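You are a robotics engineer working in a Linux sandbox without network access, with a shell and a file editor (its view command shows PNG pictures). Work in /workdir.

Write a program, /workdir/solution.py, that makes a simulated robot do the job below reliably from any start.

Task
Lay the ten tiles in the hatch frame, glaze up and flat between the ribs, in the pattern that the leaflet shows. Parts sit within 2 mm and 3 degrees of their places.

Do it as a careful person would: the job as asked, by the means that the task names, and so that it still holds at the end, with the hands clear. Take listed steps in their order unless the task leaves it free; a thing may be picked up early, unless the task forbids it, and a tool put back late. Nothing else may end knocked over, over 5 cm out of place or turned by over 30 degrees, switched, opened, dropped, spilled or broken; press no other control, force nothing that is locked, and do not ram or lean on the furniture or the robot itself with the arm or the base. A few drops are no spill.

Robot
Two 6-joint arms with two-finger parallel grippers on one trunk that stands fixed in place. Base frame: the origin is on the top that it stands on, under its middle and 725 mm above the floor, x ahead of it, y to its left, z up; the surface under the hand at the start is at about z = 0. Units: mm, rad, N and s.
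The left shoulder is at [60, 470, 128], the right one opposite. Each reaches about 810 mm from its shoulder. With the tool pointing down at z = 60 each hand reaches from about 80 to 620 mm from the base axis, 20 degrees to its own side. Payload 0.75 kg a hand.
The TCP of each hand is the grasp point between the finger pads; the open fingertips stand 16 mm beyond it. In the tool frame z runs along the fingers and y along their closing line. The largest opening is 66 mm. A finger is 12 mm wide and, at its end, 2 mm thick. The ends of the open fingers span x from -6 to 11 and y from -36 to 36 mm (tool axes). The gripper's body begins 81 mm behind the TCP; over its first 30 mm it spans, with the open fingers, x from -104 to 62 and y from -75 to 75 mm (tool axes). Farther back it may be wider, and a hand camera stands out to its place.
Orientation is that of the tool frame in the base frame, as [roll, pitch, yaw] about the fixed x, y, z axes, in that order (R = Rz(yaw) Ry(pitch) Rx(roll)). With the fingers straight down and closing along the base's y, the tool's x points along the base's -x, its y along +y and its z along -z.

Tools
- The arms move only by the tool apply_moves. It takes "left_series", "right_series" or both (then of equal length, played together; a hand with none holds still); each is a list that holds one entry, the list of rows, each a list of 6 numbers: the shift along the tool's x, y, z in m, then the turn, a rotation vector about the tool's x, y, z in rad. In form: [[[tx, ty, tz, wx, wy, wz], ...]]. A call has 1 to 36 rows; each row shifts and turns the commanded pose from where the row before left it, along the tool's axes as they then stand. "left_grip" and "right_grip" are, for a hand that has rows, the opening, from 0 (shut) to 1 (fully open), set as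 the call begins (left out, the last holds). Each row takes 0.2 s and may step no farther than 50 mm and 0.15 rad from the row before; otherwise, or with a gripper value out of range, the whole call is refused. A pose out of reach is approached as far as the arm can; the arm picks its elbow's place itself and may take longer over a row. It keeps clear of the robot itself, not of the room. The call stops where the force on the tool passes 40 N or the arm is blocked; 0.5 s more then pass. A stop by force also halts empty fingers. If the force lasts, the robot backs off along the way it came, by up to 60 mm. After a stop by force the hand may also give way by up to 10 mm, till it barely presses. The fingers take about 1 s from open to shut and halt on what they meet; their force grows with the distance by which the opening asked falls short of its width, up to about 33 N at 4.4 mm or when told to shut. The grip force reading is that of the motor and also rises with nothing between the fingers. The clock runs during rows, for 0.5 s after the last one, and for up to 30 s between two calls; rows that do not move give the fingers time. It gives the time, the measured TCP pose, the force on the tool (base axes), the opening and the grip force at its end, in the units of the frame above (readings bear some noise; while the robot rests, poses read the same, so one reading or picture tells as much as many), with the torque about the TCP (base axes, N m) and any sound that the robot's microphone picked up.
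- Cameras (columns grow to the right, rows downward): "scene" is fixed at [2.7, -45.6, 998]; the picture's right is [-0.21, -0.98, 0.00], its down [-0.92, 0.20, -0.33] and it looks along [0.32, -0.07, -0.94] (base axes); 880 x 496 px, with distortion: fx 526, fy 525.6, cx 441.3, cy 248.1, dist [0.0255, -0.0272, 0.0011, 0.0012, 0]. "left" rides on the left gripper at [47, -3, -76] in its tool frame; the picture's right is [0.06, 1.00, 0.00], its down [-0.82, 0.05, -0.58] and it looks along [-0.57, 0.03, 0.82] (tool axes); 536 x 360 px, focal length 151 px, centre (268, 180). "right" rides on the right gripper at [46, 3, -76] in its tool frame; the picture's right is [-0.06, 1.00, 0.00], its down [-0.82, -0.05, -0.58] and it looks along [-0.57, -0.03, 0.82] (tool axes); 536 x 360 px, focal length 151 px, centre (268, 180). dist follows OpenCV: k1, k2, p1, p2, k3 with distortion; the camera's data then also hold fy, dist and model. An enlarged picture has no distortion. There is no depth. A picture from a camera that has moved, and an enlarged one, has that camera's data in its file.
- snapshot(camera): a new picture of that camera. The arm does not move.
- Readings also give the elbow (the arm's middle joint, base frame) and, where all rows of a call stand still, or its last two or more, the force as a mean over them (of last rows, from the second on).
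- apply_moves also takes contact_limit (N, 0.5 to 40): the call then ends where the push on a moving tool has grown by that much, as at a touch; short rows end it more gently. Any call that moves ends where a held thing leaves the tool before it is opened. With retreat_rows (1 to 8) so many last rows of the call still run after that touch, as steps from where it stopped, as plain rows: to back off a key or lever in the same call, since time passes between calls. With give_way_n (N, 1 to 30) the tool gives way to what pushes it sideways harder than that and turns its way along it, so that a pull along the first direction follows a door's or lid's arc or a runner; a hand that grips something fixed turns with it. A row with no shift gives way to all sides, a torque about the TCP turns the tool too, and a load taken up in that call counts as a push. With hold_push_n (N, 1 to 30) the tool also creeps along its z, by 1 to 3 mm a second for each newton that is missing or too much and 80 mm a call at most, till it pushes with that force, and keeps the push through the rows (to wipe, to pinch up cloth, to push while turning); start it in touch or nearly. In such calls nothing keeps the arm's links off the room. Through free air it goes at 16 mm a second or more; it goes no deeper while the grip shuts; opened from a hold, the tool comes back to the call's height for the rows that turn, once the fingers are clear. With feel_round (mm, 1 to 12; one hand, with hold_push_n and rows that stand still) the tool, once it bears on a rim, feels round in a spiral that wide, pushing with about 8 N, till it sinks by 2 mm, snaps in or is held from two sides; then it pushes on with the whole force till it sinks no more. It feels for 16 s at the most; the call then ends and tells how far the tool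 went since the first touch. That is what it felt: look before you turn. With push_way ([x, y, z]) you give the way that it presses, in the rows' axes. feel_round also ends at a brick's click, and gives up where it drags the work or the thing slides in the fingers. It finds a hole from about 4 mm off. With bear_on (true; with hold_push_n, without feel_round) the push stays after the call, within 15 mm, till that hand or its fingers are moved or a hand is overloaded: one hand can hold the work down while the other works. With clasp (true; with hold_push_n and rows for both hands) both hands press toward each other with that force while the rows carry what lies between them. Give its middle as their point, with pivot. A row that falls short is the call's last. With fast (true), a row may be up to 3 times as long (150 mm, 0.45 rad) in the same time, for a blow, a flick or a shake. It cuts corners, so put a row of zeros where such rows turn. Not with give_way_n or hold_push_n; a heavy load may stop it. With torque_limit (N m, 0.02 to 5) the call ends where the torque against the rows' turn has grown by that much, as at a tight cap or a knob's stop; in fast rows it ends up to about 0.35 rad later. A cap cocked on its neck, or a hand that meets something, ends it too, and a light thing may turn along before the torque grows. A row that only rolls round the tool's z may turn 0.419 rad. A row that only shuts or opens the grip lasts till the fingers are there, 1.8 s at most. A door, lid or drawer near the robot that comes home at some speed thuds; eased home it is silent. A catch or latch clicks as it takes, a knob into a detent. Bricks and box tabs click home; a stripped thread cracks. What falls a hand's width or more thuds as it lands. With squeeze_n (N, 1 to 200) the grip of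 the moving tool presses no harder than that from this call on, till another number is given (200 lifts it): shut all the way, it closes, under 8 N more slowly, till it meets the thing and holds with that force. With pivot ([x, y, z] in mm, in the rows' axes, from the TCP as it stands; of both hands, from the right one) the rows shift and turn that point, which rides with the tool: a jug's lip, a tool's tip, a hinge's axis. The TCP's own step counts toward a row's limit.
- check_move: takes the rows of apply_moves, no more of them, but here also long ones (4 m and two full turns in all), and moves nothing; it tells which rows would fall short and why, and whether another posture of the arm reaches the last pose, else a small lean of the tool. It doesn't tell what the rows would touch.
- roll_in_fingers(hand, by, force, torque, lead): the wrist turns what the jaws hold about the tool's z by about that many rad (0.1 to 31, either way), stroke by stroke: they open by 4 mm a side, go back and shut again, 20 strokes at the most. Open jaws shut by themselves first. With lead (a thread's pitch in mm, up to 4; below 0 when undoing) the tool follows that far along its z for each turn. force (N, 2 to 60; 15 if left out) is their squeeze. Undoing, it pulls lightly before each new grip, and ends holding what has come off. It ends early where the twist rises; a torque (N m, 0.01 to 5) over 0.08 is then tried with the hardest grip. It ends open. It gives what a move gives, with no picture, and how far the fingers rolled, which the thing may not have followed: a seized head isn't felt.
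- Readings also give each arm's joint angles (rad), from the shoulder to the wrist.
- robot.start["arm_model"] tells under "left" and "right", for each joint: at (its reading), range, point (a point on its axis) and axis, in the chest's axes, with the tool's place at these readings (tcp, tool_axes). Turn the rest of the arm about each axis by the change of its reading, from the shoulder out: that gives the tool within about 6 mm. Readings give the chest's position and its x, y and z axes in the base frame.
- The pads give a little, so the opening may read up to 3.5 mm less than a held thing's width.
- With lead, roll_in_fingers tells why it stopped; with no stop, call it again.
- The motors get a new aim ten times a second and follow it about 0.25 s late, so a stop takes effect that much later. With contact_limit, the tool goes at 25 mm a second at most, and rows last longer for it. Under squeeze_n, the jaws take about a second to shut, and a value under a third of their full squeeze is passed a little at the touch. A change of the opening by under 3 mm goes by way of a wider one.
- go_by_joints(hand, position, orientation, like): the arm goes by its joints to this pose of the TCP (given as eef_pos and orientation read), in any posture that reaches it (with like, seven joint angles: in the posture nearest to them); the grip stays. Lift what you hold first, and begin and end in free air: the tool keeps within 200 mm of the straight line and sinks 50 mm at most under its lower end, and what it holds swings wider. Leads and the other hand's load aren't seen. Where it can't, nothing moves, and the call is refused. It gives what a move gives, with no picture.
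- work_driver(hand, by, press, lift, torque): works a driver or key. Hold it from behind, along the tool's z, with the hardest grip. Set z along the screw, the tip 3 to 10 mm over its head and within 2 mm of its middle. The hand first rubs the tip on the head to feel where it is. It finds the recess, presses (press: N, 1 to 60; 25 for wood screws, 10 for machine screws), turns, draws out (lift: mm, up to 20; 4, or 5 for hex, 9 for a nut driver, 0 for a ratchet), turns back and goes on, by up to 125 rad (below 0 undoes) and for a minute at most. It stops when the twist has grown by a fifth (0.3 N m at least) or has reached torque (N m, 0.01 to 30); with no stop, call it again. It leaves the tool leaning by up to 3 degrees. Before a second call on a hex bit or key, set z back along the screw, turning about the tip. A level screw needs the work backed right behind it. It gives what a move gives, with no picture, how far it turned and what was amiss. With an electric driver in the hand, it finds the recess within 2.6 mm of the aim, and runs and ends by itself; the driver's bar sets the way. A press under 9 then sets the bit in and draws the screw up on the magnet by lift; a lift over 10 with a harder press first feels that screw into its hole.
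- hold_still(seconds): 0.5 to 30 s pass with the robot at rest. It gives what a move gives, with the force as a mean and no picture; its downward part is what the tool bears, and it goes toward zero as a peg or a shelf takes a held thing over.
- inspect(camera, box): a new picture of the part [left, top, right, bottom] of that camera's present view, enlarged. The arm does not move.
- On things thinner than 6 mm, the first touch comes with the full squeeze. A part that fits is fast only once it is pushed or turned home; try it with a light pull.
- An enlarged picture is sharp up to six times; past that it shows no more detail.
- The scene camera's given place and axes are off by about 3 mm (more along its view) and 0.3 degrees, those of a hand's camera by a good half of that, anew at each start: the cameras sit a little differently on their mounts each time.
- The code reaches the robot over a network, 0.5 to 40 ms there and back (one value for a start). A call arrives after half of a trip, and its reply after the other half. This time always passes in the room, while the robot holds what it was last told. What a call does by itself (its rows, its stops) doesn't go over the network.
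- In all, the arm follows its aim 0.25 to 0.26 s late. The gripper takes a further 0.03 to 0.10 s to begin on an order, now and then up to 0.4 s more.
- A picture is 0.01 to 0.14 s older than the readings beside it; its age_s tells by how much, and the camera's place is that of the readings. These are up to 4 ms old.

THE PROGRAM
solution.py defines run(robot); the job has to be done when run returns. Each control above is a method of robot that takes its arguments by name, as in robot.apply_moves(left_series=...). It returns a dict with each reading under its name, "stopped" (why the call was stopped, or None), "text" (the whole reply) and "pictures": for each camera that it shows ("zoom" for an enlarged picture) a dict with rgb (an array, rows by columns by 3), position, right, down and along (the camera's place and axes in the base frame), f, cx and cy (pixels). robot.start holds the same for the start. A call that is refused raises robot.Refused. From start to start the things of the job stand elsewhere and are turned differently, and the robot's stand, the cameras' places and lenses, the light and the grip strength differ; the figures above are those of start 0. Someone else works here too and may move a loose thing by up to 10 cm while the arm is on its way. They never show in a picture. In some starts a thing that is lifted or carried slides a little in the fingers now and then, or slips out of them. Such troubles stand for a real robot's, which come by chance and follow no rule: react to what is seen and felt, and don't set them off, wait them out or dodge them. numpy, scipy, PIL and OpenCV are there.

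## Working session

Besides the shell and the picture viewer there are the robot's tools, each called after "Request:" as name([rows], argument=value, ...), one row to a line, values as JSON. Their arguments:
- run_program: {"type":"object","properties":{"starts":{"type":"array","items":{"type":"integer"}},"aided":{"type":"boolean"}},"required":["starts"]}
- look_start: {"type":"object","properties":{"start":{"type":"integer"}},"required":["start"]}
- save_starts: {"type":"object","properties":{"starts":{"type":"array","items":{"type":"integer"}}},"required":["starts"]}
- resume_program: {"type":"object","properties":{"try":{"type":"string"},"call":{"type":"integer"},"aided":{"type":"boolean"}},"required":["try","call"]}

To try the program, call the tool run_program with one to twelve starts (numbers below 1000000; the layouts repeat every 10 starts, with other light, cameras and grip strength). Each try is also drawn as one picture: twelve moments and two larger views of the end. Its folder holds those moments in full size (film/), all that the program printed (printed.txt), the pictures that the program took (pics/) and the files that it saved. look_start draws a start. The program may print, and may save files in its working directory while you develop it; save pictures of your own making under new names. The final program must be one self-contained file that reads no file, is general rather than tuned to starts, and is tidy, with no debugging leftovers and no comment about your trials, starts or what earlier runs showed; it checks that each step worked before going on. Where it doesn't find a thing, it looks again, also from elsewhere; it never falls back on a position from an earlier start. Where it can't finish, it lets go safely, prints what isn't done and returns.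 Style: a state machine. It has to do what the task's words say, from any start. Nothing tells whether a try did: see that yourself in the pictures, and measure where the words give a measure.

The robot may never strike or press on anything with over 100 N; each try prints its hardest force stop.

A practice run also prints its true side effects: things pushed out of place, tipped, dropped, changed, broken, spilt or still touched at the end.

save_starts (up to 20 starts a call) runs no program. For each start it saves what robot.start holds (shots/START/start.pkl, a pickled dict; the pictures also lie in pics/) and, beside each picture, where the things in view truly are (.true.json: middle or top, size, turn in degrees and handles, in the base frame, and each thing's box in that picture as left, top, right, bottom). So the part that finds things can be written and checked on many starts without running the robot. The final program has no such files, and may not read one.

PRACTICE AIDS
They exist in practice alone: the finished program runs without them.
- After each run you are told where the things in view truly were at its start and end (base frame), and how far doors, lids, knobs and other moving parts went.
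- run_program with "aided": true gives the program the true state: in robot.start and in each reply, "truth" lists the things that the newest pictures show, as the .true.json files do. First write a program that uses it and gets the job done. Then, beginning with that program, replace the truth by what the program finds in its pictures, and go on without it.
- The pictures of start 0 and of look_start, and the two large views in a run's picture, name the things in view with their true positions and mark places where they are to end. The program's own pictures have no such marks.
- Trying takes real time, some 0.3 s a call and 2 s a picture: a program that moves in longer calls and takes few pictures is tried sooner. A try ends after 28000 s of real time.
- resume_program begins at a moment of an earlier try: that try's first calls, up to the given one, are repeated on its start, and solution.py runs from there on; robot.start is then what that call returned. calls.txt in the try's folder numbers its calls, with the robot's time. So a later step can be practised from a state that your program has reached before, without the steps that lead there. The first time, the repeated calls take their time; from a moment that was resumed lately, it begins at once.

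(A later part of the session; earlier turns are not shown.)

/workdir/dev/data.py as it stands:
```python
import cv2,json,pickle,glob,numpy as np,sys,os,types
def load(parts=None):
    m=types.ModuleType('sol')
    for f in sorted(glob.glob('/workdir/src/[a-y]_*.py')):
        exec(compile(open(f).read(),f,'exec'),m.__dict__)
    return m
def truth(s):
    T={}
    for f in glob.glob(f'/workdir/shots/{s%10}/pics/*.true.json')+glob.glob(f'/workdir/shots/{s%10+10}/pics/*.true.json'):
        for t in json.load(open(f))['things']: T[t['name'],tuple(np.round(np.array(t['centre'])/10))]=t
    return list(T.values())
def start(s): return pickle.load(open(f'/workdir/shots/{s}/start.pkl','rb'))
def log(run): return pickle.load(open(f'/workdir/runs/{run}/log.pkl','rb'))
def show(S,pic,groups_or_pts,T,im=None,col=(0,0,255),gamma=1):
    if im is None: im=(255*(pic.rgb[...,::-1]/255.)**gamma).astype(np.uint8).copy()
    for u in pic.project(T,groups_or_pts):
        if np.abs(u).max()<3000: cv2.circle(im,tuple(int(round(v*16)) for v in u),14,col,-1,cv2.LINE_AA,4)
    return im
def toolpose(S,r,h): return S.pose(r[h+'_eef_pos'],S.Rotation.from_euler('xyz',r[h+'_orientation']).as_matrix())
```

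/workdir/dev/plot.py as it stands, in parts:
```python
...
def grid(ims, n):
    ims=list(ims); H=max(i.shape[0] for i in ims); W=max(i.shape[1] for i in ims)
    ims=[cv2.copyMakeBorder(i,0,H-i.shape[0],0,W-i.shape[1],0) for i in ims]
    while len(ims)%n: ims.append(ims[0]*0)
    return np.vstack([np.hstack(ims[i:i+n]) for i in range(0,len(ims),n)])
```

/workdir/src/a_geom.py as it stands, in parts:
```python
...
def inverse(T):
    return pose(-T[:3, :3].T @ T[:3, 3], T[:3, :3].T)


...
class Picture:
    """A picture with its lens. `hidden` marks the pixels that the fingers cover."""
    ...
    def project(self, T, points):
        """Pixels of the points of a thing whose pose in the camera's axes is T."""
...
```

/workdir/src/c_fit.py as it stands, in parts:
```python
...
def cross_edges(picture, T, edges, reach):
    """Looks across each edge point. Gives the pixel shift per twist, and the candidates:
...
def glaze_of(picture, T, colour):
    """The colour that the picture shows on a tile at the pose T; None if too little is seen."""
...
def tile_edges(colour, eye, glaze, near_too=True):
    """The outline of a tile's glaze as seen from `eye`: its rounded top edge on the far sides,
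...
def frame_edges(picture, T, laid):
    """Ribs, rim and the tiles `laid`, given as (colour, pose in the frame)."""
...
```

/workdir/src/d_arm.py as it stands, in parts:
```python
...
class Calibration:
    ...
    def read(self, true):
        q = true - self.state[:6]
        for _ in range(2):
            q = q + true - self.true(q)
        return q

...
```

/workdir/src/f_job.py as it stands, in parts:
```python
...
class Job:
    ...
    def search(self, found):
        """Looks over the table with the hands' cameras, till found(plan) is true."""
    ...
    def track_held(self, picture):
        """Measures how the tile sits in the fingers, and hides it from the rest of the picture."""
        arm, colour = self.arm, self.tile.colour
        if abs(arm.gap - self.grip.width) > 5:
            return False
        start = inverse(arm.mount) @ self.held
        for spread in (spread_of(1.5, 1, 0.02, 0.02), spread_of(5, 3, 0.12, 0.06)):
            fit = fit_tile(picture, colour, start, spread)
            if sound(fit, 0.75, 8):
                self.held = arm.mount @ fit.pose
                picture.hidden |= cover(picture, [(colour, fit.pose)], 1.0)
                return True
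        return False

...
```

View /workdir/runs/009_start2/film.png

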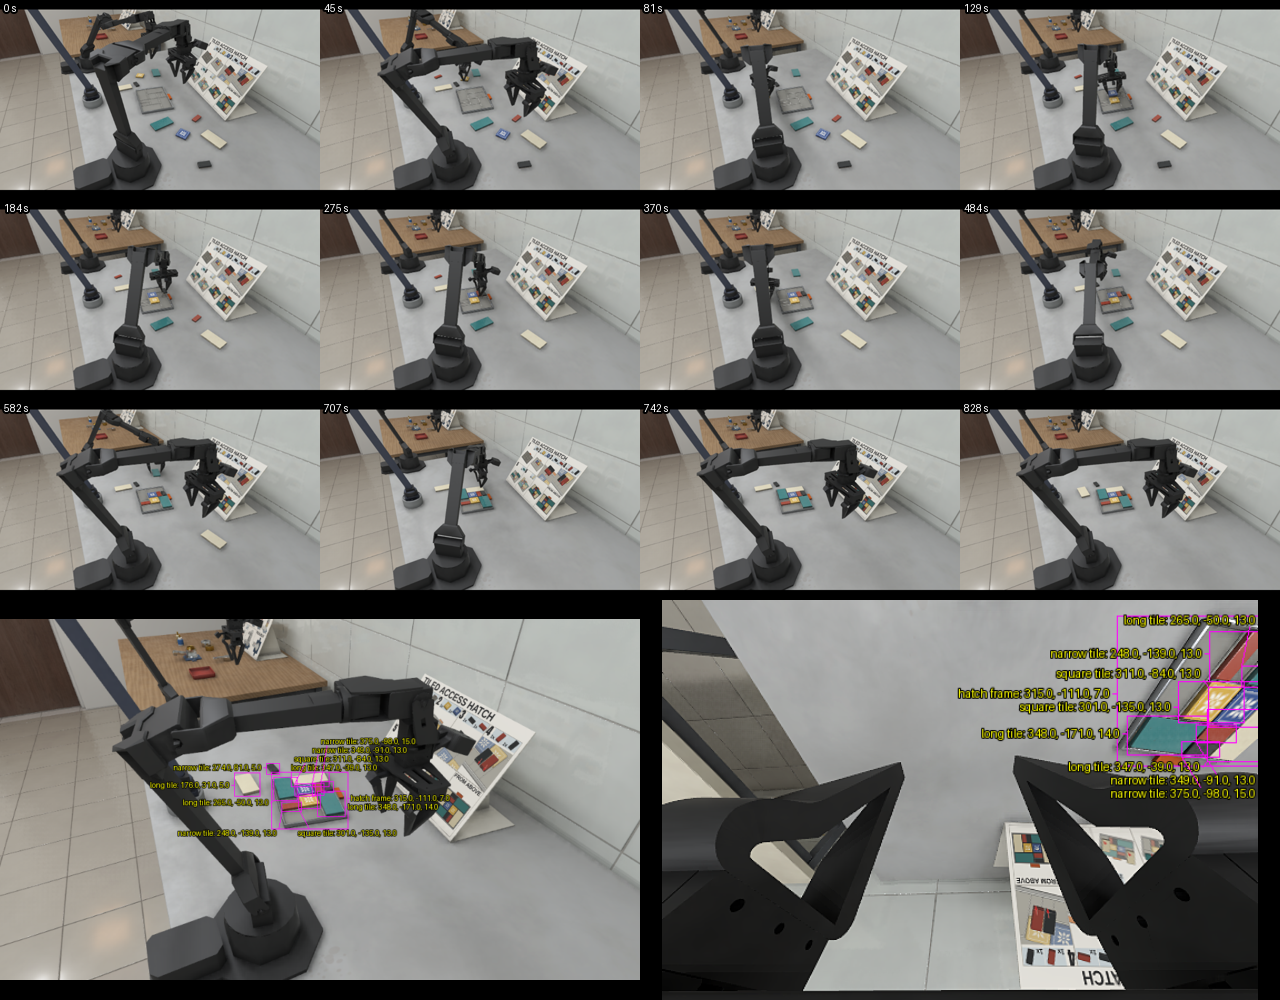

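```bash
cd /workdir && cat > dev/brief.py <<'E'
import sys,re
# brief.py run [from to]: state lines, weak fits, last offset before a state change
L=open(f'/workdir/runs/{sys.argv[1]}/log.txt').read().split('\n'); lo,hi=(int(sys.argv[2]),int(sys.argv[3])) if len(sys.argv)>2 else (0,1e9)
for i,l in enumerate(L):
    if not re.match(r' *\d+ +\d+ ',l): print(l[:200]); continue
    if not lo<=int(l.split()[0])<=hi: continue
    m=re.search(r'(tile|frame|fingers) (\d+)/(\d+)',l)
    if m:
        if int(m[2])<.78*int(m[3]) or int(m[2])<8: print(l[:90])
    elif 'offset' in l:
        if re.search('CHECK|CHOOSE|MEND|CARRY',L[i+1]): print(l[:90])
    elif 'drive' not in l and not re.search('CHOOSE|GRASP|CHECK',l): print(re.sub(r"Slot\(colour='(\w+)', x=(-?\d+), y=(-?\d+), yaw=[\d.]+\)",r'\1(\2,\3)',l)[:150])
E
python3 dev/brief.py 009_start2 105 700
```

```text
 105   137 APPROACH black(-26,65) right [ 303.6 -579.7    0. ] r=267 direct=True width 23 grip [0. 0. 5. 0. 0. 0.]
 127   162 CARRY_OVER hand in tile [-0.2 -0.2  4.7  0.1  0.9 -0. ] gap 21.9
 130   168     frame 44/67 moved [-1.7  0.6  1.4 -0.6 -0.2  0.2]
 130   168     frame 38/83 moved [ 0.8  2.1 -2.2 -0.3 -0.8  0.2]
 130   168     frame 27/63 moved [ 0.8 -1.8  3.1  0.1  0.5  0.7]
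 130   168     frame 34/70 moved [ 1.4 -0.2  2.9 -0.6  0.1  1.6]
 130   168 SEEK_FRAME 
 132   174 CARRY_OVER hand in tile [-0.5  0.1  3.7  0.1  2.3  0.5] gap 21.8
 134   178     frame 37/66 moved [ 1.4 -1.8 -1.4  0.3  0.7 -0.4]
 134   178     frame 37/71 moved [-0.5  1.7 -3.4 -0.2 -0.2 -0.1]
 134   178     frame 33/66 moved [ 0.5 -1.2  1.5  0.8  1.2 -0.1]
 134   178 LAY hand in tile [-0.3 -0.   4.2  0.4  1.7  0.2] gap 21.8
 148   191     frame 44/58 moved [-0.2 -0.2 -0.1 -0.1  0.1  0. ]
 173   213    offset 0.60 4.2 5.2 [0.1 0.6 4.7 0.4 1.1 0. ]
 177   217     frame 60/79 moved [-0.7 -1.   0.4  0.1 -1.  -0.1]
 177   217    offset 1.42 -0.4 1.4 [ 1.3 -0.2  0.5 -0.9  1.7  0.6]
 178   217 APPROACH red(-26,39) right [ 425.  -349.6    0. ] r=384 direct=True width 49 grip [ 0.  0.  5.  0.  0. 90.]
 180   225     tile 20/28 moved [-0.2 -0.  -0.6 -0.   0.   0.1]
 182   227     tile 19/28 moved [-0.8 -0.8  0.8  0.1 -0.  -0.8]
 183   228 APPROACH red(-26,39) right [ 432.2 -348.8   -1.9] r=391 direct=True width 49 grip [  0.   0.   5.  -0.  -0. -90.]
 186   237     tile 21/28 moved [-0.   0.3 -0.9  0.1  0.1 -0.2]
 186   237     tile 18/28 moved [-0.   0.9 -5.8 -1.   1.6  0.1]
 186   237     tile 14/28 moved [ 2.1 -0.9 -0.8  0.4  1.2 -0. ]
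 186   237     tile 13/28 moved [ 3.3 -1.3 -1.2  0.7  1.6 -0. ]
 187   237 APPROACH red(-26,39) right [ 430.4 -346.1   -0.9] r=391 direct=True width 49 grip [ 0.  0.  5.  0.  0. 90.]
 190   246     tile 21/28 moved [-0.4  0.3  0.2 -0.  -0.   0.4]
 204   259 CARRY_OVER hand in tile [-0.  -0.2  5.7 -0.2  0.2 90.2] gap 47.9
 207   264 LAY hand in tile [ 0.  -0.   5.2 -0.   0.1 90.7] gap 47.9
 224   278     tile 11/20 moved [ 0.   0.2  0.  -0.  -0.2 -0.4]
 224   278     tile 13/20 moved [-0.   0.6  0.8 -1.  -0.7 -0.1]
 224   278 RECOVER 
 227   281 CARRY_OVER hand in tile [-0.  -0.1  4.9 -0.5 -0.4 91. ] gap 47.9
 229   282 LAY hand in tile [-0.  -0.1  5.  -0.5 -0.4 91. ] gap 47.9
 241   291    offset 0.19 5.2 5.4 [ 0.1  0.1  5.3 -0.5 -0.   0.1]
 245   295    offset 0.93 -6.1 -4.4 [ 0.8 -0.2 -5.3 -1.9 -1.   0.4]
 247   300 APPROACH red(39,-52) left [192.9 221.    0. ] r=282 direct=False width 49 grip [ 0.  0.  5.  0.  0. 90.]
 249   304     tile 20/28 moved [-0.2 -0.   0.3 -0.1  0.   0.4]
 261   314 SET_DOWN hand in tile [-0.   0.6  5.3 -0.2 -0.1 89.8] gap 48.2
 270   332 APPROACH red(39,-52) right [175. -15.   0.] r=469 direct=True width 23 grip [  0.   0.   5.   0.   0. 180.]
 292   356     tile 11/15 moved [-0.   0.  -0.8  0.5  0.   0.4]
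 292   356     tile 8/14 moved [ 0.   0.2 -0.9  1.8  0.2  0.4]
 292   356 RECOVER 
 295   359     tile 11/15 moved [-0.5  0.1 -0.3  0.5  0.2  0.4]
 295   359     tile 11/15 moved [-0.3  0.3 -0.4  1.8  1.2  0.3]
 303   373 SURVEY 
 307   380 MEASURE loose 6 frame [ 305.1 -106.     0.    -0.    -0.  -100. ]
 307   380 APPROACH red(39,-52) right [170.2 -46.6   0. ] r=438 direct=True width 23 grip [  0.   0.   5.   0.   0. 180.]
 318   393 CARRY_OVER hand in tile [ -0.1   0.2   6.4  -0.1  -0.2 179.9] gap 21.8
 321   401 LAY hand in tile [  -0.2    0.     6.6   -0.6    0.3 -179.5] gap 21.8
 330   408    offset 0.38 4.6 5.7 [ 0.4 -0.   5.2  0.3 -1.1 -0.1]
 334   412    offset 1.18 -0.2 0.6 [-0.5 -0.6  0.2 -0.1 -0.9 -1.2]
 335   412 APPROACH black(13,-52) right [268.  74.   0.] r=583 direct=True width 49 grip [ 0.  0.  5.  0.  0. 90.]
 339   422     tile 21/28 moved [ 0.2 -0.2 -2.2  0.   0.1  3.9]
 339   422     tile 21/28 moved [  0.8  -3.  -14.3  -0.8  -0.3   4. ]
 339   422     tile 13/28 moved [-3.5  0.9 -2.1 -1.9  1.4  3.5]
 340   422 APPROACH black(13,-52) right [273.1  80.9  -0.9] r=591 direct=True width 49 grip [ 0.  0.  5.  0.  0. 90.]
 342   424     tile 19/28 moved [ 0.4  0.3 -1.   0.   0.1  3.8]
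 342   424     tile 19/28 moved [ 1.  -0.9 -6.1 -0.6 -0.4  3.9]
 342   424     tile 19/28 moved [  1.6  -2.3 -12.9  -0.8   0.3   3.7]
 342   424     tile 13/28 moved [-3.   1.1 -2.2 -1.8  1.9  3.3]
 343   424 APPROACH black(13,-52) right [273.2  80.9  -0.5] r=591 direct=True width 49 grip [ 0.  0.  5.  0.  0. 90.]
 345   425     tile 20/28 moved [ 0.7  0.5 -0.6  0.   0.   3.9]
 345   425     tile 20/28 moved [ 1.2 -0.6 -5.8 -0.3 -0.4  4. ]
 345   425     tile 20/28 moved [  1.9  -2.  -12.6  -0.4   0.3   3.8]
 345   425     tile 13/28 moved [-2.7  1.3 -2.1 -1.3  2.4  3.1]
 346   425 APPROACH black(13,-52) right [272.9  81.2  -1. ] r=591 direct=True width 49 grip [ 0.  0.  5.  0.  0. 90.]
 348   427     tile 20/28 moved [ 0.6  0.6  0.5 -0.  -0.1  0.3]
 348   427     tile 20/28 moved [ 1.1 -0.6 -4.6  0.1 -1.   0.6]
 348   427     tile 20/28 moved [  1.7  -2.2 -11.5   0.1  -0.6   0.4]
 348   427     tile 13/28 moved [-2.4  1.4 -2.  -0.2  0.1  0.2]
 349   427 APPROACH black(13,-52) right [273.1  81.4   0.1] r=591 direct=True width 49 grip [ 0.  0.  5.  0.  0. 90.]
 366   443     tile 17/28 moved [ 0.2 -0.7 -0.3  0.1  0.  -0.2]
 367   444 APPROACH black(13,-52) right [273.2  80.8   0.3] r=591 direct=True width 49 grip [ 0.  0.  5.  0.  0. 90.]
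 375   451     tile 19/28 moved [0.2 0.3 0.4 0.2 0.1 0. ]
 376   452 APPROACH black(13,-52) right [273.6  81.    0.1] r=591 direct=True width 49 grip [ 0.  0.  5.  0.  0. 90.]
 391   466     tile 20/28 moved [ 0.2  0.2  0.1  0.1  0.  -0.2]
 392   468 APPROACH black(13,-52) right [273.7  80.7   0.4] r=591 direct=True width 49 grip [ 0.  0.  5.  0.  0. 90.]
 394   469     tile 21/28 moved [ 0.6  0.3  0.1 -0.  -0.1  0.7]
 396   471     tile 21/28 moved [-0.3 -0.6 -0.   0.2  0.2  0.2]
 406   480     tile 17/28 moved [ 0.5 -0.9 -1.3  0.   0.1 -0.3]
 407   482 APPROACH black(13,-52) right [273.7  80.8   0.1] r=591 direct=True width 49 grip [ 0.  0.  5.  0.  0. 90.]
 409   484     tile 21/28 moved [-0.1  0.2  0.1 -0.  -0.   0.6]
 418   492     tile 21/28 moved [ 0.1  0.1  0.3  0.2  0.1 -0. ]
 420   493     tile 21/28 moved [-0.3 -4.4  0.4 -0.  -0.  -0.1]
 424   497     tile 17/28 moved [ 0.3 -0.1  0.2 -0.1 -0.   0.2]
 425   498 APPROACH teal(52,52) right [ 258.1 -312.1    0. ] r=253 direct=True width 49 grip [  0.   0.   5.   0.   0. 180.]
 446   522 CARRY_OVER hand in tile [  0.6   0.    4.8   0.3   0.6 180. ] gap 48.1
 449   529     frame 48/62 moved [-1.5  3.4  0.1 -1.4  0.3  0.8]
 449   529     frame 48/62 moved [-1.5  3.5  0.4 -1.1  0.3  0.6]
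 449   529     frame 48/62 moved [-1.5  3.4 -0.3 -1.6 -0.   0.8]
 449   529 LAY hand in tile [   0.8   -0.     4.3   -0.1   -1.5 -179.8] gap 48.1
 451   532     frame 37/53 moved [-0.2  0.3  0.2 -0.  -0.1 -0. ]
 451   532     frame 44/59 moved [-0.8  1.5  1.8  0.2  0.4 -0.4]
 451   532     frame 33/58 moved [-1.4  1.2  0.5  0.3 -0.1  0.3]
 451   532     frame 39/63 moved [-1.9  3.4  3.1  0.5  0.7  0.2]
 453   536     frame 40/52 moved [-0.2 -0.4 -0.4 -0.2  0.2 -0.2]
 462   542     frame 39/51 moved [ 0.  -0.2  0.1 -0.1  0.   0. ]
 467   547    offset 0.66 7.2 8.1 [ 0.2  0.4  7.7 -0.6 -0.2 -0.3]
 471   551    offset 1.41 -0.2 2.5 [ 1.3  0.1  1.2  0.4  1.3 -0.3]
 474   560 APPROACH teal(-52,-52) left [440.9 165.8   0. ] r=487 direct=True width 49 grip [0. 0. 5. 0. 0. 0.]
 484   572     tile 46/64 moved [-0.3 -0.1  0.3  0.1 -0.1 -0.1]
 485   574 APPROACH teal(-52,-52) left [446.  164.1  -0.3] r=492 direct=True width 49 grip [0. 0. 5. 0. 0. 0.]
 493   580     tile 49/64 moved [-0.1  0.   0.   0.1  0.1 -0.1]
 495   582     tile 46/64 moved [-0.  -0.2 -0.2  0.1 -0.1 -0. ]
 496   583 APPROACH teal(-52,-52) left [445.8 164.    0.2] r=492 direct=True width 49 grip [0. 0. 5. 0. 0. 0.]
 504   589     tile 48/64 moved [-0.2 -0.2 -0.1  0.2  0.1  0.1]
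 507   593 CARRY_OVER hand in tile [ 1.   0.   5.1 -0.   0.7 -0.1] gap 48.5
 510   597 LAY hand in tile [ 0.8 -0.1  5.4 -0.9  0.  -0.3] gap 48.5
 550   636    offset 0.55 6.4 7.2 [ 0.5  0.4  6.8  0.  -0.4 -0.1]
 554   640    offset 0.69 0.2 1.1 [ 0.2 -0.4  0.6 -0.7 -0.2 -0.3]
 556   646 APPROACH cream(-78,26) right [ 416.4 -488.8    0. ] r=357 direct=True width 49 grip [0. 0. 5. 0. 0. 0.]
 569   661 CARRY_OVER hand in tile [-0.3 -0.1  4.6  0.3 -0.1  0.1] gap 48.2
 572   667     frame 46/59 moved [-2.4  0.6 -2.6  0.3 -0.3 -1.1]
 572   667     frame 36/54 moved [-2.7 -0.1  0.6 -0.5 -0.3  0.2]
 572   667 LAY hand in tile [-0.4 -0.   4.   0.2  0.2  0.1] gap 48.2
 609   703    offset 0.15 7.2 7.6 [-0.   0.1  7.4  0.2  0.2 -0.1]
 613   707    offset 0.41 -1.9 -0.1 [-0.3  0.  -1.   1.8 -0.1  0.2]
 614   707 APPROACH cream(78,-26) right [180.6  76.4   0. ] r=560 direct=True width 49 grip [0. 0. 5. 0. 0. 0.]
 617   710 SURVEY 
 619   716 MEASURE loose 2 frame [ 308.1  -97.8    0.    -0.    -0.  -100. ]
 619   716 APPROACH cream(78,-26) right [185.   76.5   0. ] r=561 direct=True width 49 grip [0. 0. 5. 0. 0. 0.]
 622   722 APPROACH cream(78,-26) right [188.   72.8  -0.5] r=558 direct=True width 49 grip [0. 0. 5. 0. 0. 0.]
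 625   723 SURVEY 
 628   730 MEASURE loose 2 frame [ 308.1 -100.     0.    -0.    -0.  -100. ]
 628   730 APPROACH cream(78,-26) right [185.2  76.2   0. ] r=561 direct=True width 49 grip [0. 0. 5. 0. 0. 0.]
 631   736 SURVEY 
 633   742 MEASURE loose 2 frame [ 307.9  -98.1    0.    -0.    -0.  -100. ]
 633   742 APPROACH cream(78,-26) right [185.   76.5   0. ] r=561 direct=True width 49 grip [0. 0. 5. 0. 0. 0.]
 636   748 SURVEY 
 639   754 MEASURE loose 2 frame [ 308.1  -97.6    0.    -0.    -0.  -100. ]
 639   754 APPROACH cream(78,-26) right [184.5  76.2   0. ] r=560 direct=True width 49 grip [0. 0. 5. 0. 0. 0.]
 648   767     tile 49/64 moved [ 0.1  0.1  0.2  0.  -0.  -0.1]
 657   776     tile 49/64 moved [-0.1 -0.1 -0.2  0.   0.  -0. ]
 659   778     tile 49/64 moved [ 0.1  0.2  0.2  0.  -0.1 -0. ]
 662   781     tile 33/54 moved [-0.1  0.1  0.4 -0.1  0.1  0. ]
 662   781     tile 33/54 moved [-0.1  0.1  0.4 -0.2  0.1  0. ]
 662   781 RECOVER 
 665   784     tile 28/54 moved [ 0.2  0.1  0.3 -0.   0.3 -0. ]
 665   784     tile 27/54 moved [ 0.2  0.1  0.3 -0.   0.3 -0.1]
 671   796 SURVEY 
 675   804 MEASURE loose 2 frame [ 308.2 -100.     0.    -0.    -0.  -100. ]
 675   804 APPROACH cream(78,-26) right [172.  32.   0.] r=515 direct=True width 49 grip [  0.   0.   5.   0.   0. 180.]
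 679   812     tile 49/64 moved [ 0.  -0.4  0.6 -0.1  0.  -0.2]
 686   819     tile 45/64 moved [ 0.2 -0.4  0.1 -0.1 -0.1 -0.1]
 687   820 APPROACH cream(78,-26) right [174.2  29.7   0.3] r=513 direct=True width 49 grip [  0.   0.   5.   0.   0. 180.]
 690   822 REVIEW 
 690   822 FINISH 
 691   828 real 1397 cpu 50
```

```bash
cd /workdir && python3 dev/brief.py 009_start7 0 420; tail -n1 runs/009_start7/log.txt
```

```text
   0     0 SURVEY 
   5     8 MEASURE loose 10 frame [306.2 -66.4   0.    0.    0.  -86. ]
   7    15     frame 82/162 moved [ 3.2  5.8 -4.4  2.5  2.4 -3.7]
  10    30     frame 56/165 moved [-1.1  2.3  6.5  0.8 -0.   3.9]
  11    37 APPROACH yellow(26,0) left [278.1 219.4   0. ] r=332 direct=False width 49 grip [ 0.  0.  5.  0.  0. 90.]
  20    48 SET_DOWN hand in tile [-0.1 -0.5  4.8 -1.2  0.1 89.6] gap 47.9
  22    53   STOPPED stopped in row 13 (left hand): the held thing left the tool; the commanded pose is now the measured one
  22    53 RECOVER 
  24    58 SURVEY 
  39   107 MEASURE loose 9 frame [306.2 -66.4   0.    0.    0.  -86. ]
  40   113 APPROACH yellow(26,0) left [225.3 115.2   0. ] r=391 direct=False width 49 grip [0. 0. 5. 0. 0. 0.]
  42   118     tile 20/40 moved [-2.   2.1  0.  -0.   0.  -0.4]
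  54   129 SET_DOWN hand in tile [ 0.2 -0.   6.1 -0.3  1.3 -0.3] gap 47.8
  64   147 APPROACH yellow(26,0) right [160.   0.   0.] r=481 direct=True width 49 grip [  0.   0.   5.   0.   0. 180.]
  68   155     tile 21/40 moved [-0.2 -1.   0.2  0.1 -0.1 -0. ]
  69   156 APPROACH yellow(26,0) right [162.    3.4  -0.1] r=484 direct=True width 49 grip [  0.   0.   5.   0.   0. 180.]
  73   160     tile 24/40 moved [-0.3 -1.   0.1  0.  -0.1 -0. ]
  74   161 APPROACH yellow(26,0) right [162.    3.7   0.2] r=485 direct=True width 49 grip [  0.   0.   5.   0.   0. 180.]
  78   165     tile 25/40 moved [-0.5 -0.6  0.3  0.1 -0.  -0.2]
  79   166 APPROACH yellow(26,0) right [162.2   3.9   0.1] r=485 direct=True width 49 grip [  0.   0.   5.   0.   0. 180.]
  83   170     tile 25/40 moved [-0.7 -1.  -0.2  0.1 -0.2 -0.1]
  84   172 APPROACH yellow(26,0) right [162.    4.2   0.1] r=485 direct=True width 49 grip [  0.   0.   5.   0.   0. 180.]
  88   175     tile 25/40 moved [-0.5 -0.5  0.3  0.1 -0.1 -0. ]
  89   176 APPROACH yellow(26,0) right [162.2   4.   -0.1] r=485 direct=True width 49 grip [  0.   0.   5.   0.   0. 180.]
  93   180     tile 24/40 moved [-0.4 -0.8 -0.6  0.  -0.2 -0.1]
  94   182 APPROACH yellow(26,0) right [162.1   4.1   0.1] r=485 direct=True width 49 grip [  0.   0.   5.   0.   0. 180.]
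  98   185     tile 24/40 moved [-0.7 -0.8  0.2  0.1 -0.  -0.2]
  99   187 APPROACH blue(-26,0) right [ 251.1 -359.1    0. ] r=221 direct=True width 49 grip [ 0.  0.  5.  0.  0. 90.]
 118   208     tile 23/40 moved [-0.   4.5  0.1 -0.  -0.3  0.2]
 119   209 APPROACH blue(-26,0) right [ 260.2 -352.4   -0.2] r=232 direct=True width 49 grip [ 0.  0.  5.  0.  0. 90.]
 127   216     tile 23/40 moved [ 0.1  4.4  0.8  0.1 -0.4  0.2]
 128   217 APPROACH blue(-26,0) right [ 260.6 -352.2   -0.8] r=233 direct=True width 49 grip [ 0.  0.  5.  0.  0. 90.]
 137   225     tile 23/40 moved [-0.   3.8  0.5  0.  -0.3  0. ]
 138   227 APPROACH blue(-26,0) right [ 260.3 -352.1   -0.5] r=233 direct=True width 49 grip [ 0.  0.  5.  0.  0. 90.]
 155   243     tile 24/40 moved [-0.5  4.4 -0.  -0.1 -0.2  0. ]
 156   245 APPROACH blue(-26,0) right [ 260.8 -352.     0.1] r=233 direct=True width 49 grip [ 0.  0.  5.  0.  0. 90.]
 160   248     tile 27/40 moved [-1.1  4.1 -0.1  0.3 -0.2 -0.1]
 161   250 APPROACH blue(-26,0) right [ 259.9 -351.1   -0.2] r=233 direct=True width 49 grip [ 0.  0.  5.  0.  0. 90.]
 167   255     tile 22/40 moved [-0.1  4.4  0.8  0.1 -0.3  0.3]
 168   256 APPROACH blue(-26,0) right [ 260.9 -352.1   -0.4] r=233 direct=True width 49 grip [ 0.  0.  5.  0.  0. 90.]
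 185   272     tile 24/40 moved [-0.   4.6  0.3 -0.  -0.3  0. ]
 186   274 APPROACH blue(-26,0) right [ 261.3 -352.2    0.3] r=233 direct=True width 49 grip [ 0.  0.  5.  0.  0. 90.]
 192   280     tile 23/40 moved [-0.1  4.3  1.1  0.  -0.4  0.1]
 193   281 APPROACH blue(-26,0) right [ 261.  -352.    -0.3] r=233 direct=True width 49 grip [ 0.  0.  5.  0.  0. 90.]
 197   285     tile 26/40 moved [-1.   3.5 -0.8  0.3 -0.1 -0.2]
 198   286 APPROACH black(-26,65) right [ 344.4 -391.4    0. ] r=295 direct=True width 49 grip [ 0.  0.  5.  0.  0. 90.]
 200   290     tile 18/28 moved [ 0.8 -0.7 -0.7  0.  -0.1 -0.9]
 200   290     tile 18/28 moved [ 0.8 -1.8 -5.4 -0.4 -2.4 -0.3]
 200   290     tile 18/28 moved [  0.4  -3.4 -12.3  -0.5  -3.   -0.1]
 200   290     tile 13/28 moved [-2.6  1.  -1.  -0.6 -2.3 -0.3]
 201   290 APPROACH black(-26,65) right [ 353.3 -382.3   -0.8] r=306 direct=True width 49 grip [ 0.  0.  5.  0.  0. 90.]
 215   303 CARRY_OVER hand in tile [ 0.   0.4  5.5 -0.4  0.7 90.1] gap 47.8
 218   310     frame 59/76 moved [-0.3  0.7  3.9  0.1 -0.3 -0.4]
 218   310 LAY hand in tile [ 0.   0.9  6.6 -0.7  1.1 90.1] gap 47.8
 238   328    offset 0.53 3.6 4.0 [ 0.5 -0.2  3.8 -0.6 -0.3  0.2]
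 242   332    offset 1.38 -1.1 -0.7 [-0.1 -1.3 -0.9  0.5 -0.2 -0.2]
 243   332 APPROACH red(-26,39) right [ 448.  -235.9    0. ] r=453 direct=True width 49 grip [ 0.  0.  5.  0.  0. 90.]
 245   337     tile 18/28 moved [ 0.1 -0.4 -0.7  0.  -0.   0.6]
 245   337     tile 18/28 moved [-0.2 -1.8 -5.8 -1.2 -0.   0.6]
 245   337     tile 14/28 moved [-2.2  0.7 -0.6  0.1  0.6  0.3]
 245   337     tile 13/28 moved [-3.4  1.1 -1.  -0.1  0.   0.5]
 246   337 APPROACH red(-26,39) right [ 454.3 -225.5   -0.5] r=464 direct=True width 49 grip [ 0.  0.  5.  0.  0. 90.]
 248   339     tile 18/28 moved [ 0.3  0.2  0.1 -0.  -0.   0.1]
 248   339     tile 18/28 moved [ 0.3 -0.6 -5.  -1.2 -0.8  0.4]
 259   348 CARRY_OVER hand in tile [ 0.  -0.3  5.1 -0.1  0.8 90.5] gap 47.7
 262   355     frame 50/87 moved [ 3.4 -1.1  4.8 -1.4 -1.5  0.2]
 262   355 LAY hand in tile [ 0.1  0.1  5.2  0.1  1.1 90.6] gap 47.7
 266   359     frame 63/83 moved [ 0.2  0.1  0.1 -0.   0.   0.1]
 268   360     frame 55/76 moved [-0.   0.1  0.  -0.1 -0.1  0. ]
 268   360     frame 55/76 moved [-0.   0.1  0.  -0.1 -0.1  0. ]
 268   360     frame 56/76 moved [-0.4 -0.5  2.2  0.3 -0.6 -0.4]
 268   360     frame 56/76 moved [-0.7 -0.1  2.6  0.2 -1.1 -0.1]
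 268   360     frame 55/76 moved [-0.7 -0.3  2.6  0.1 -1.1 -0.1]
 269   364 SEEK_FRAME 
 272   369 CARRY_OVER hand in tile [ 0.1 -0.1  4.3  0.6  1.1 90.3] gap 47.7
 274   374 LAY hand in tile [ 0.1 -1.3  4.9  0.3  0.9 90.1] gap 47.7
 276   377     frame 64/84 moved [ 0.   0.6  0.3 -0.5 -0.1 -0. ]
 279   380     frame 63/84 moved [-0.  -0.2  0.1  0.  -0.  -0. ]
 281   381     frame 53/71 moved [-0.1  0.2  0.3  0.1 -0.1  0. ]
 281   381     frame 53/71 moved [-0.1  0.2  0.3  0.1 -0.1  0. ]
 285   386     frame 48/63 moved [-0.2  0.1 -0.  -0.1  0.1 -0.1]
 288   388     frame 48/63 moved [-0.1 -0.   0.  -0.1  0.1  0. ]
 288   388    offset 0.25 3.8 4.1 [-0.2  0.2  4.   0.2  0.3  0.1]
 292   392     frame 68/90 moved [-0.5  0.2  0.   0.5 -0.3  0.1]
 292   392     tile 21/28 moved [ 0.  -0.4 -0.5 -0.1  0.2  0.4]
 292   392    offset 0.61 -0.6 -0.4 [ 0.  -0.4 -0.5 -0.1  0.2  0.4]
 294   398 APPROACH red(39,-52) left [181.1 253.6   0. ] r=248 direct=False width 23 grip [0. 0. 5. 0. 0. 0.]
 307   411 SET_DOWN hand in tile [ 0.3  0.3  5.8 -0.2 -0.2 -0.3] gap 21.7
 310   417     tile 9/15 moved [ 0.4  0.1  0.6  0.  -0.3 -0.1]
 310   417     tile 8/15 moved [ 0.6  0.2  1.1  0.1 -1.7  0. ]
 310   417 RECOVER 
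 312   419     tile 8/15 moved [ 0.3  0.1  0.5  0.1 -0.3 -0.2]
 312   419     tile 8/15 moved [ 0.6  0.2  1.1  0.2 -1.8 -0. ]
 320   434 SURVEY 
 323   439 MEASURE loose 8 frame [308.7 -69.2   0.    0.    0.  -88. ]
 323   439 APPROACH red(39,-52) left [186.6 244.8   0. ] r=258 direct=False width 23 grip [0. 0. 5. 0. 0. 0.]
 325   444 APPROACH red(39,-52) left [241.7 218.4   0. ] r=310 direct=False width 23 grip [0. 0. 5. 0. 0. 0.]
 340   457 SET_DOWN hand in tile [ 0.6  0.1  5.7  0.   0.7 -0.4] gap 21.8
 343   464     tile 10/15 moved [ 0.2  0.   0.2  0.3 -0.2 -0.2]
 343   464     tile 10/15 moved [ 0.2  0.1  0.3  1.  -1.  -0.2]
 343   464 RECOVER 
 345   465     tile 10/15 moved [ 0.2  0.   0.2  0.3 -0.2 -0.3]
 345   465     tile 10/15 moved [ 0.2  0.1  0.3  0.9 -0.9 -0.2]
 352   479 SURVEY 
 355   484 MEASURE loose 8 frame [309.1 -69.2   0.    0.    0.  -88. ]
 355   484 APPROACH red(39,-52) left [186.4 229.    0. ] r=272 direct=False width 23 grip [0. 0. 5. 0. 0. 0.]
 373   506 SET_DOWN hand in tile [-0.2  0.1  6.3 -0.3  0.7 -0.3] gap 21.8
 376   512     tile 7/15 moved [ 0.1 -0.   0.1  0.1 -0.1 -0.3]
 376   512     tile 7/15 moved [ 0.2  0.   0.3  0.3 -0.8 -0.3]
 376   512 RECOVER 
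 378   513     tile 7/15 moved [ 0.1 -0.   0.1  0.1 -0.1 -0.2]
 378   513     tile 7/15 moved [ 0.2  0.   0.3  0.4 -0.7 -0.3]
 384   526 SURVEY 
 387   531 MEASURE loose 8 frame [308.7 -69.2   0.    0.    0.  -88. ]
 387   531 APPROACH red(39,-52) left [216.3 243.5   0. ] r=275 direct=False width 23 grip [0. 0. 5. 0. 0. 0.]
 400   546 SET_DOWN hand in tile [-0.5  0.1  5.9 -0.1  0.8  0.1] gap 21.8
 403   552     tile 9/15 moved [ 0.3  0.1 -0.6  0.1  0.1  0.1]
 403   552     tile 9/15 moved [ 0.2  0.1 -1.   0.4  0.9  0. ]
 403   552 RECOVER 
 405   554     tile 9/15 moved [ 0.3  0.1 -0.6  0.1  0.1  0.1]
 405   554     tile 9/15 moved [ 0.2  0.1 -1.   0.4  0.9 -0. ]
 411   567 SURVEY 
 414   572 MEASURE loose 8 frame [308.7 -69.2   0.    0.    0.  -88. ]
 414   572 APPROACH black(13,-52) left [366. 172.   0.] r=427 direct=False width 49 grip [ 0.  0.  5.  0.  0. 90.]

1059  1424 real 2010 cpu 76
```

```bash
cd /workdir && cat > dev/replay.py <<'E'
from data import *; from plot import *
S=load(); globals().update({k:v for k,v in S.__dict__.items() if not k.startswith('__')})
np.set_printoptions(precision=1, suppress=True, linewidth=200); DEG=np.r_[1,1,1,57.3,57.3,57.3]
_L={}
def fits(run):
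    if run not in _L: _L[run]=pickle.load(open(f'/workdir/runs/{run}/log.pkl','rb'))[0]
    return _L[run]
def pic(run,call,hidden=None):
    f=glob.glob(f'/workdir/runs/{run}/pics/{call:03d}_*.png')[0]; d=json.load(open(f[:-3]+'json')); d['rgb']=cv2.imread(f)[...,::-1]
    p=Picture(d); p.call=call
    if hidden is not None: p.hidden=np.unpackbits(hidden)[:p.hidden.size].reshape(p.hidden.shape)>0
    return p
def groups_of(p,e,T):
    if e['name']=='fit_tile':
        c=e['args'][0]; g=glaze_of(p,T,c); return [] if g is None else [tile_edges(c,inverse(T)[:3,3],g)]
    return frame_edges(p,T,e['args'][2] if len(e['args'])>2 else [])
def draw(p,groups,T,scale=2,crop=None,marks=True,text=''):
    im=cv2.resize(p.rgb[...,::-1].astype(np.uint8),None,fx=scale,fy=scale,interpolation=cv2.INTER_CUBIC); U=[]
    for c in cv2.findContours(cv2.resize(p.hidden.astype(np.uint8),None,fx=scale,fy=scale,interpolation=0),cv2.RETR_LIST,cv2.CHAIN_APPROX_SIMPLE)[0]: cv2.polylines(im,[c],True,(200,200,0))
    for g in groups:
        if not len(g.points): continue
        J,i,off,st,seen=cross_edges(p,T,g,3); u=(p.project(T,g.points)+.5)*scale-.5; U.append(u[seen])
        for k in np.nonzero(seen)[0] if marks else ():
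            ok=(np.abs(off[i==k])<1.2).any(); cv2.circle(im,tuple(int(round(v*16)) for v in u[k]),18,(0,255,0) if ok else (0,0,255),-1,cv2.LINE_AA,4)
    if crop and U and len(np.vstack(U)):
        U=np.vstack(U); c=(U.min(0)+U.max(0))/2; w,h=crop; x=int(np.clip(c[0]-w/2,0,im.shape[1]-w)); y=int(np.clip(c[1]-h/2,0,im.shape[0]-h)); im=im[y:y+h,x:x+w].copy()
    cv2.putText(im,text,(3,13),0,.45,(255,0,255)); return im
def view(cases,name='fit_tile',scale=2,crop=(380,330),n=4,which=0,marks=True):
    ims=[]
    for run,call in cases:
        e=[e for e in fits(run) if e['call']==call and e['name']==name][which]; p=pic(run,call,e['hidden']); T=e['fit'][0]
        ims.append(draw(p,groups_of(p,e,T),T,scale,crop,marks,f"{run[-7:]} {call} {e['state']} {e['fit'][3]}/{e['fit'][2]}"))
    cv2.imwrite('/workdir/v/a.png',grid(ims,n))
E
cd dev && python3 -c "
from replay import *
a,b='009_start2','009_start7'
view([(a,182),(a,224),(a,292),(a,342),(a,366),(a,484),(a,665),(a,245),(b,68),(b,118),(b,245),(b,376)])"
```

```text
Traceback (most recent call last):
  File "<string>", line 4, in <module>
    view([(a,182),(a,224),(a,292),(a,342),(a,366),(a,484),(a,665),(a,245),(b,68),(b,118),(b,245),(b,376)])
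    ~~~~^^^^^^^^^^^^^^^^^^^^^^^^^^^^^^^^^^^^^^^^^^^^^^^^^^^^^^^^^^^^^^^^^^^^^^^^^^^^^^^^^^^^^^^^^^^^^^^^^^
  File "/workdir/dev/replay.py", line 31, in view
    e=[e for e in fits(run) if e['call']==call and e['name']==name][which]; p=pic(run,call,e['hidden']); T=e['fit'][0]
                                                                              ~~~^^^^^^^^^^^^^^^^^^^^^^
  File "/workdir/dev/replay.py", line 9, in pic
    f=glob.glob(f'/workdir/runs/{run}/pics/{call:03d}_*.png')[0]; d=json.load(open(f[:-3]+'json')); d['rgb']=cv2.imread(f)[...,::-1]
      ~~~~~~~~~~~~~~~~~~~~~~~~~~~~~~~~~~~~~~~~~~~~~~~~~~~~~~~^^^
IndexError: list index out of range
```

```bash
cd /workdir && ls runs/009_start2/pics | grep png | tr '\n' ' '; echo; ls runs/009_start7/pics | grep -c png; du -sh runs/009*; sed -n '176,186p' runs/009_start2/calls.txt
```

```text
000_left.png 000_right.png 000_scene.png 001_zoom.png 003_zoom.png 006_scene.png 009_zoom.png 014_zoom.png 018_zoom.png 021_zoom.png 023_zoom.png 025_zoom.png 027_zoom.png 032_zoom.png 036_zoom.png 039_zoom.png 050_zoom.png 053_zoom.png 060_zoom.png 062_zoom.png 066_zoom.png 070_zoom.png 072_zoom.png 074_zoom.png 076_zoom.png 079_zoom.png 083_zoom.png 084_scene.png 087_zoom.png 090_zoom.png 094_zoom.png 096_zoom.png 099_zoom.png 102_zoom.png 106_zoom.png 108_zoom.png 112_zoom.png 115_zoom.png 118_zoom.png 120_zoom.png 125_zoom.png 126_scene.png 128_zoom.png 131_zoom.png 141_zoom.png 143_zoom.png 147_zoom.png 151_zoom.png 154_zoom.png 157_scene.png 159_zoom.png 161_zoom.png 168_zoom.png 170_zoom.png 172_zoom.png 174_zoom.png 178_zoom.png 181_zoom.png 183_zoom.png 185_zoom.png 192_zoom.png 198_zoom.png 201_zoom.png 206_zoom.png 207_scene.png 209_zoom.png 211_zoom.png 216_zoom.png 217_right.png 221_zoom.png 223_zoom.png 225_zoom.png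 227_zoom.png 232_zoom.png 235_zoom.png 239_zoom.png 241_zoom.png 243_zoom.png 245_zoom.png 248_zoom.png 250_zoom.png 257_zoom.png 260_zoom.png 262_zoom.png 264_zoom.png 266_zoom.png 268_zoom.png 270_zoom.png 273_zoom.png 275_zoom.png 279_zoom.png 280_scene.png 283_zoom.png 285_zoom.png 287_zoom.png 289_zoom.png 293_zoom.png 296_zoom.png 299_zoom.png 308_zoom.png 310_zoom.png 312_zoom.png 314_zoom.png 318_zoom.png 324_zoom.png 329_zoom.png 332_zoom.png 345_scene.png 347_zoom.png 349_zoom.png 351_zoom.png 353_zoom.png 356_zoom.png 360_zoom.png 362_zoom.png 364_zoom.png 366_zoom.png 369_zoom.png 373_zoom.png 374_scene.png 378_zoom.png 379_right.png 381_zoom.png 382_right.png 384_zoom.png 385_right.png 387_zoom.png 388_right.png 390_zoom.png 392_zoom.png 394_zoom.png 396_zoom.png 406_zoom.png 409_zoom.png 411_zoom.png 413_zoom.png 415_zoom.png 418_zoom.png 420_zoom.png 424_zoom.png 426_zoom.png 432_zoom.png 435_zoom.png 437_zoom.png 439_zoom.png 441_zoom.png 447_zoom.png 451_zoom.png 453_zoom.png 458_zoom.png 460_zoom.png 462_zoom.png 466_zoom.png 470_zoom.png 472_zoom.png 481_zoom.png 483_zoom.png 486_zoom.png 489_zoom.png 492_zoom.png 494_zoom.png 496_zoom.png 499_zoom.png 501_zoom.png 503_zoom.png 506_zoom.png 511_zoom.png 515_zoom.png 516_scene.png 520_zoom.png 522_zoom.png 526_zoom.png 528_zoom.png 531_zoom.png 533_zoom.png 535_zoom.png 537_zoom.png 540_zoom.png 543_zoom.png 545_zoom.png 547_zoom.png 549_zoom.png 552_zoom.png 555_zoom.png 557_zoom.png 561_zoom.png 563_zoom.png 565_zoom.png 567_zoom.png 574_zoom.png 580_zoom.png 585_zoom.png 590_zoom.png 596_zoom.png 600_zoom.png 601_scene.png 604_zoom.png 606_zoom.png 610_zoom.png 612_zoom.png 615_zoom.png 618_zoom.png 620_zoom.png 624_zoom.png 627_zoom.png 630_zoom.png 636_zoom.png 638_zoom.png 644_zoom.png 650_zoom.png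 656_zoom.png 660_zoom.png 661_scene.png 663_zoom.png 664_right.png 666_scene.png 668_zoom.png 669_right.png 671_zoom.png 672_right.png 675_scene.png 677_zoom.png 678_right.png 680_scene.png 682_zoom.png 683_right.png 686_scene.png 688_zoom.png 690_zoom.png 693_zoom.png 695_zoom.png 704_zoom.png 706_zoom.png 709_zoom.png 712_zoom.png 723_scene.png 725_zoom.png 727_zoom.png 732_zoom.png 734_zoom.png 737_zoom.png 738_right.png 
331
69M	runs/009_start2
88M	runs/009_start7
176 217.3 s apply_moves
177 217.3 s inspect
178 217.4 s snapshot
179 225.0 s apply_moves
180 225.0 s inspect
181 226.8 s apply_moves
182 226.8 s inspect
183 228.2 s apply_moves
184 233.1 s apply_moves
185 237.4 s apply_moves
186 237.4 s inspect
```

```bash
cd /workdir/dev && python3 - <<'E'
s=open('replay.py').read()
s=s.replace("def pic(run,call,hidden=None):\n    f=glob.glob(f'/workdir/runs/{run}/pics/{call:03d}_*.png')[0];","""_F={}
def pic(run,call,hidden=None):
    if run not in _F:
        fs=sorted((f for f in glob.glob(f'/workdir/runs/{run}/pics/*.png') if not os.path.basename(f).startswith('000')),key=lambda f:int(os.path.basename(f).split('_')[0]))
        cs=[int(l.split()[0]) for l in open(f'/workdir/runs/{run}/calls.txt') if 'inspect' in l or 'snapshot' in l]; assert len(fs)==len(cs),(len(fs),len(cs)); _F[run]=dict(zip(cs,fs))
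    f=_F[run][call];""")
open('replay.py','w').write(s)
E
python3 -c "
from replay import *
a,b='009_start2','009_start7'
view([(a,182),(a,224),(a,292),(a,342),(a,366),(a,484),(a,665),(a,245),(b,68),(b,118),(b,245),(b,376)])" && echo ok
```

```text
ok
```

View /workdir/v/a.png

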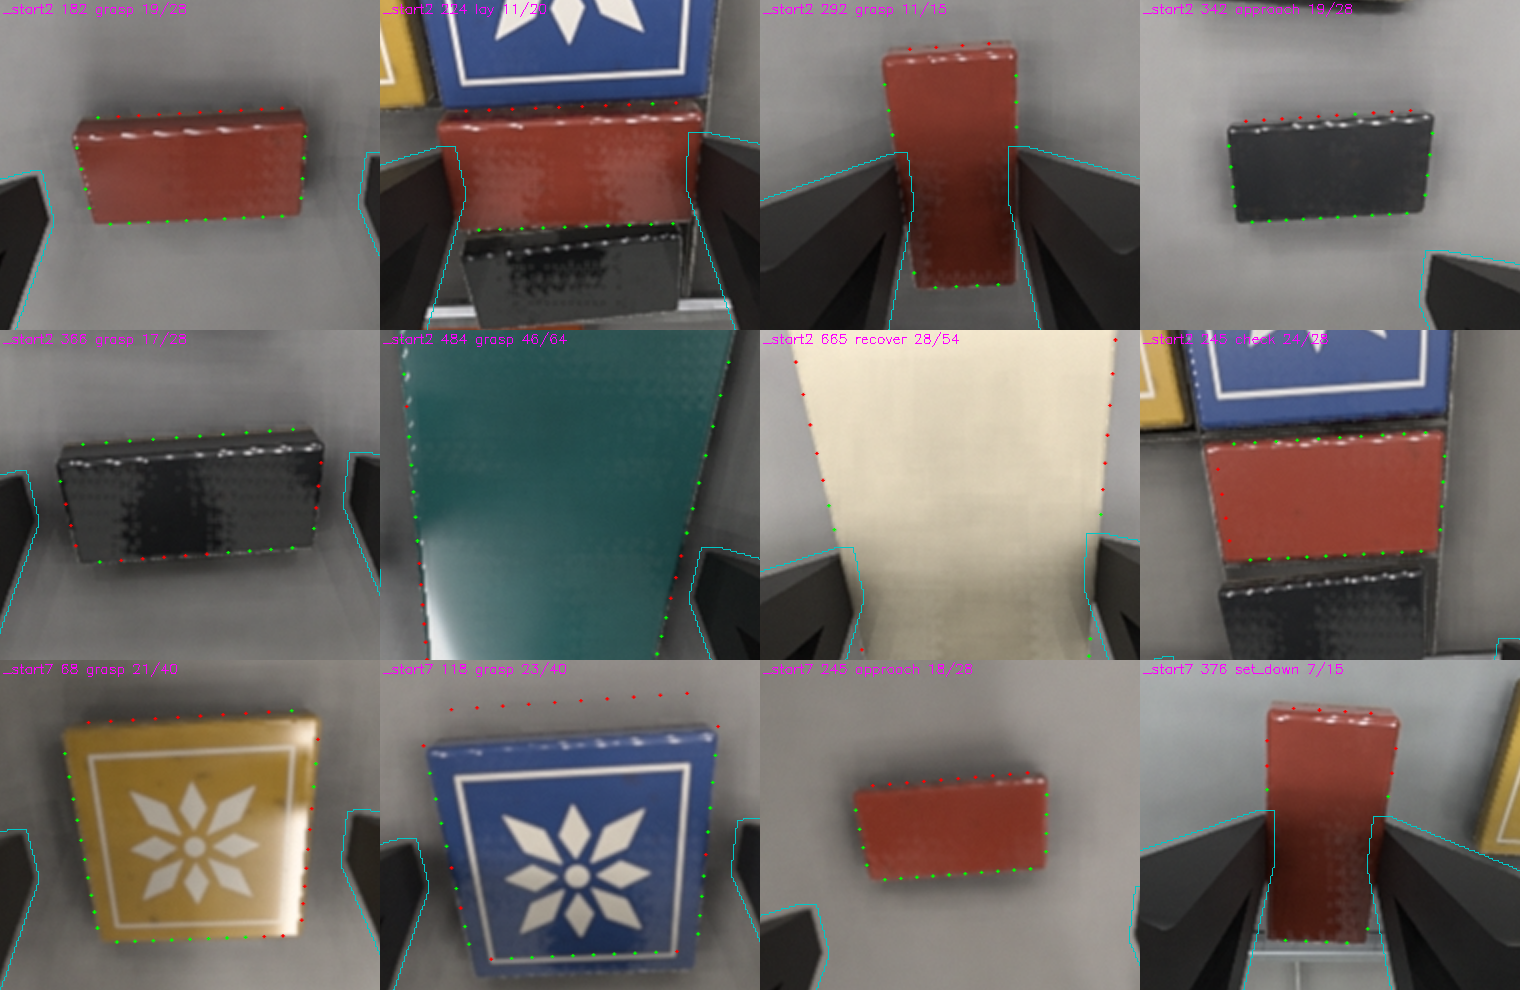

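```bash
cd /workdir/dev && python3 -c "
from replay import *
a,b='009_start2','009_start7'
view([(a,130),(a,173),(a,177),(a,467),(a,471),(b,281)],'fit_frame',1.5,None,2)" && echo ok
```

```text
ok
```

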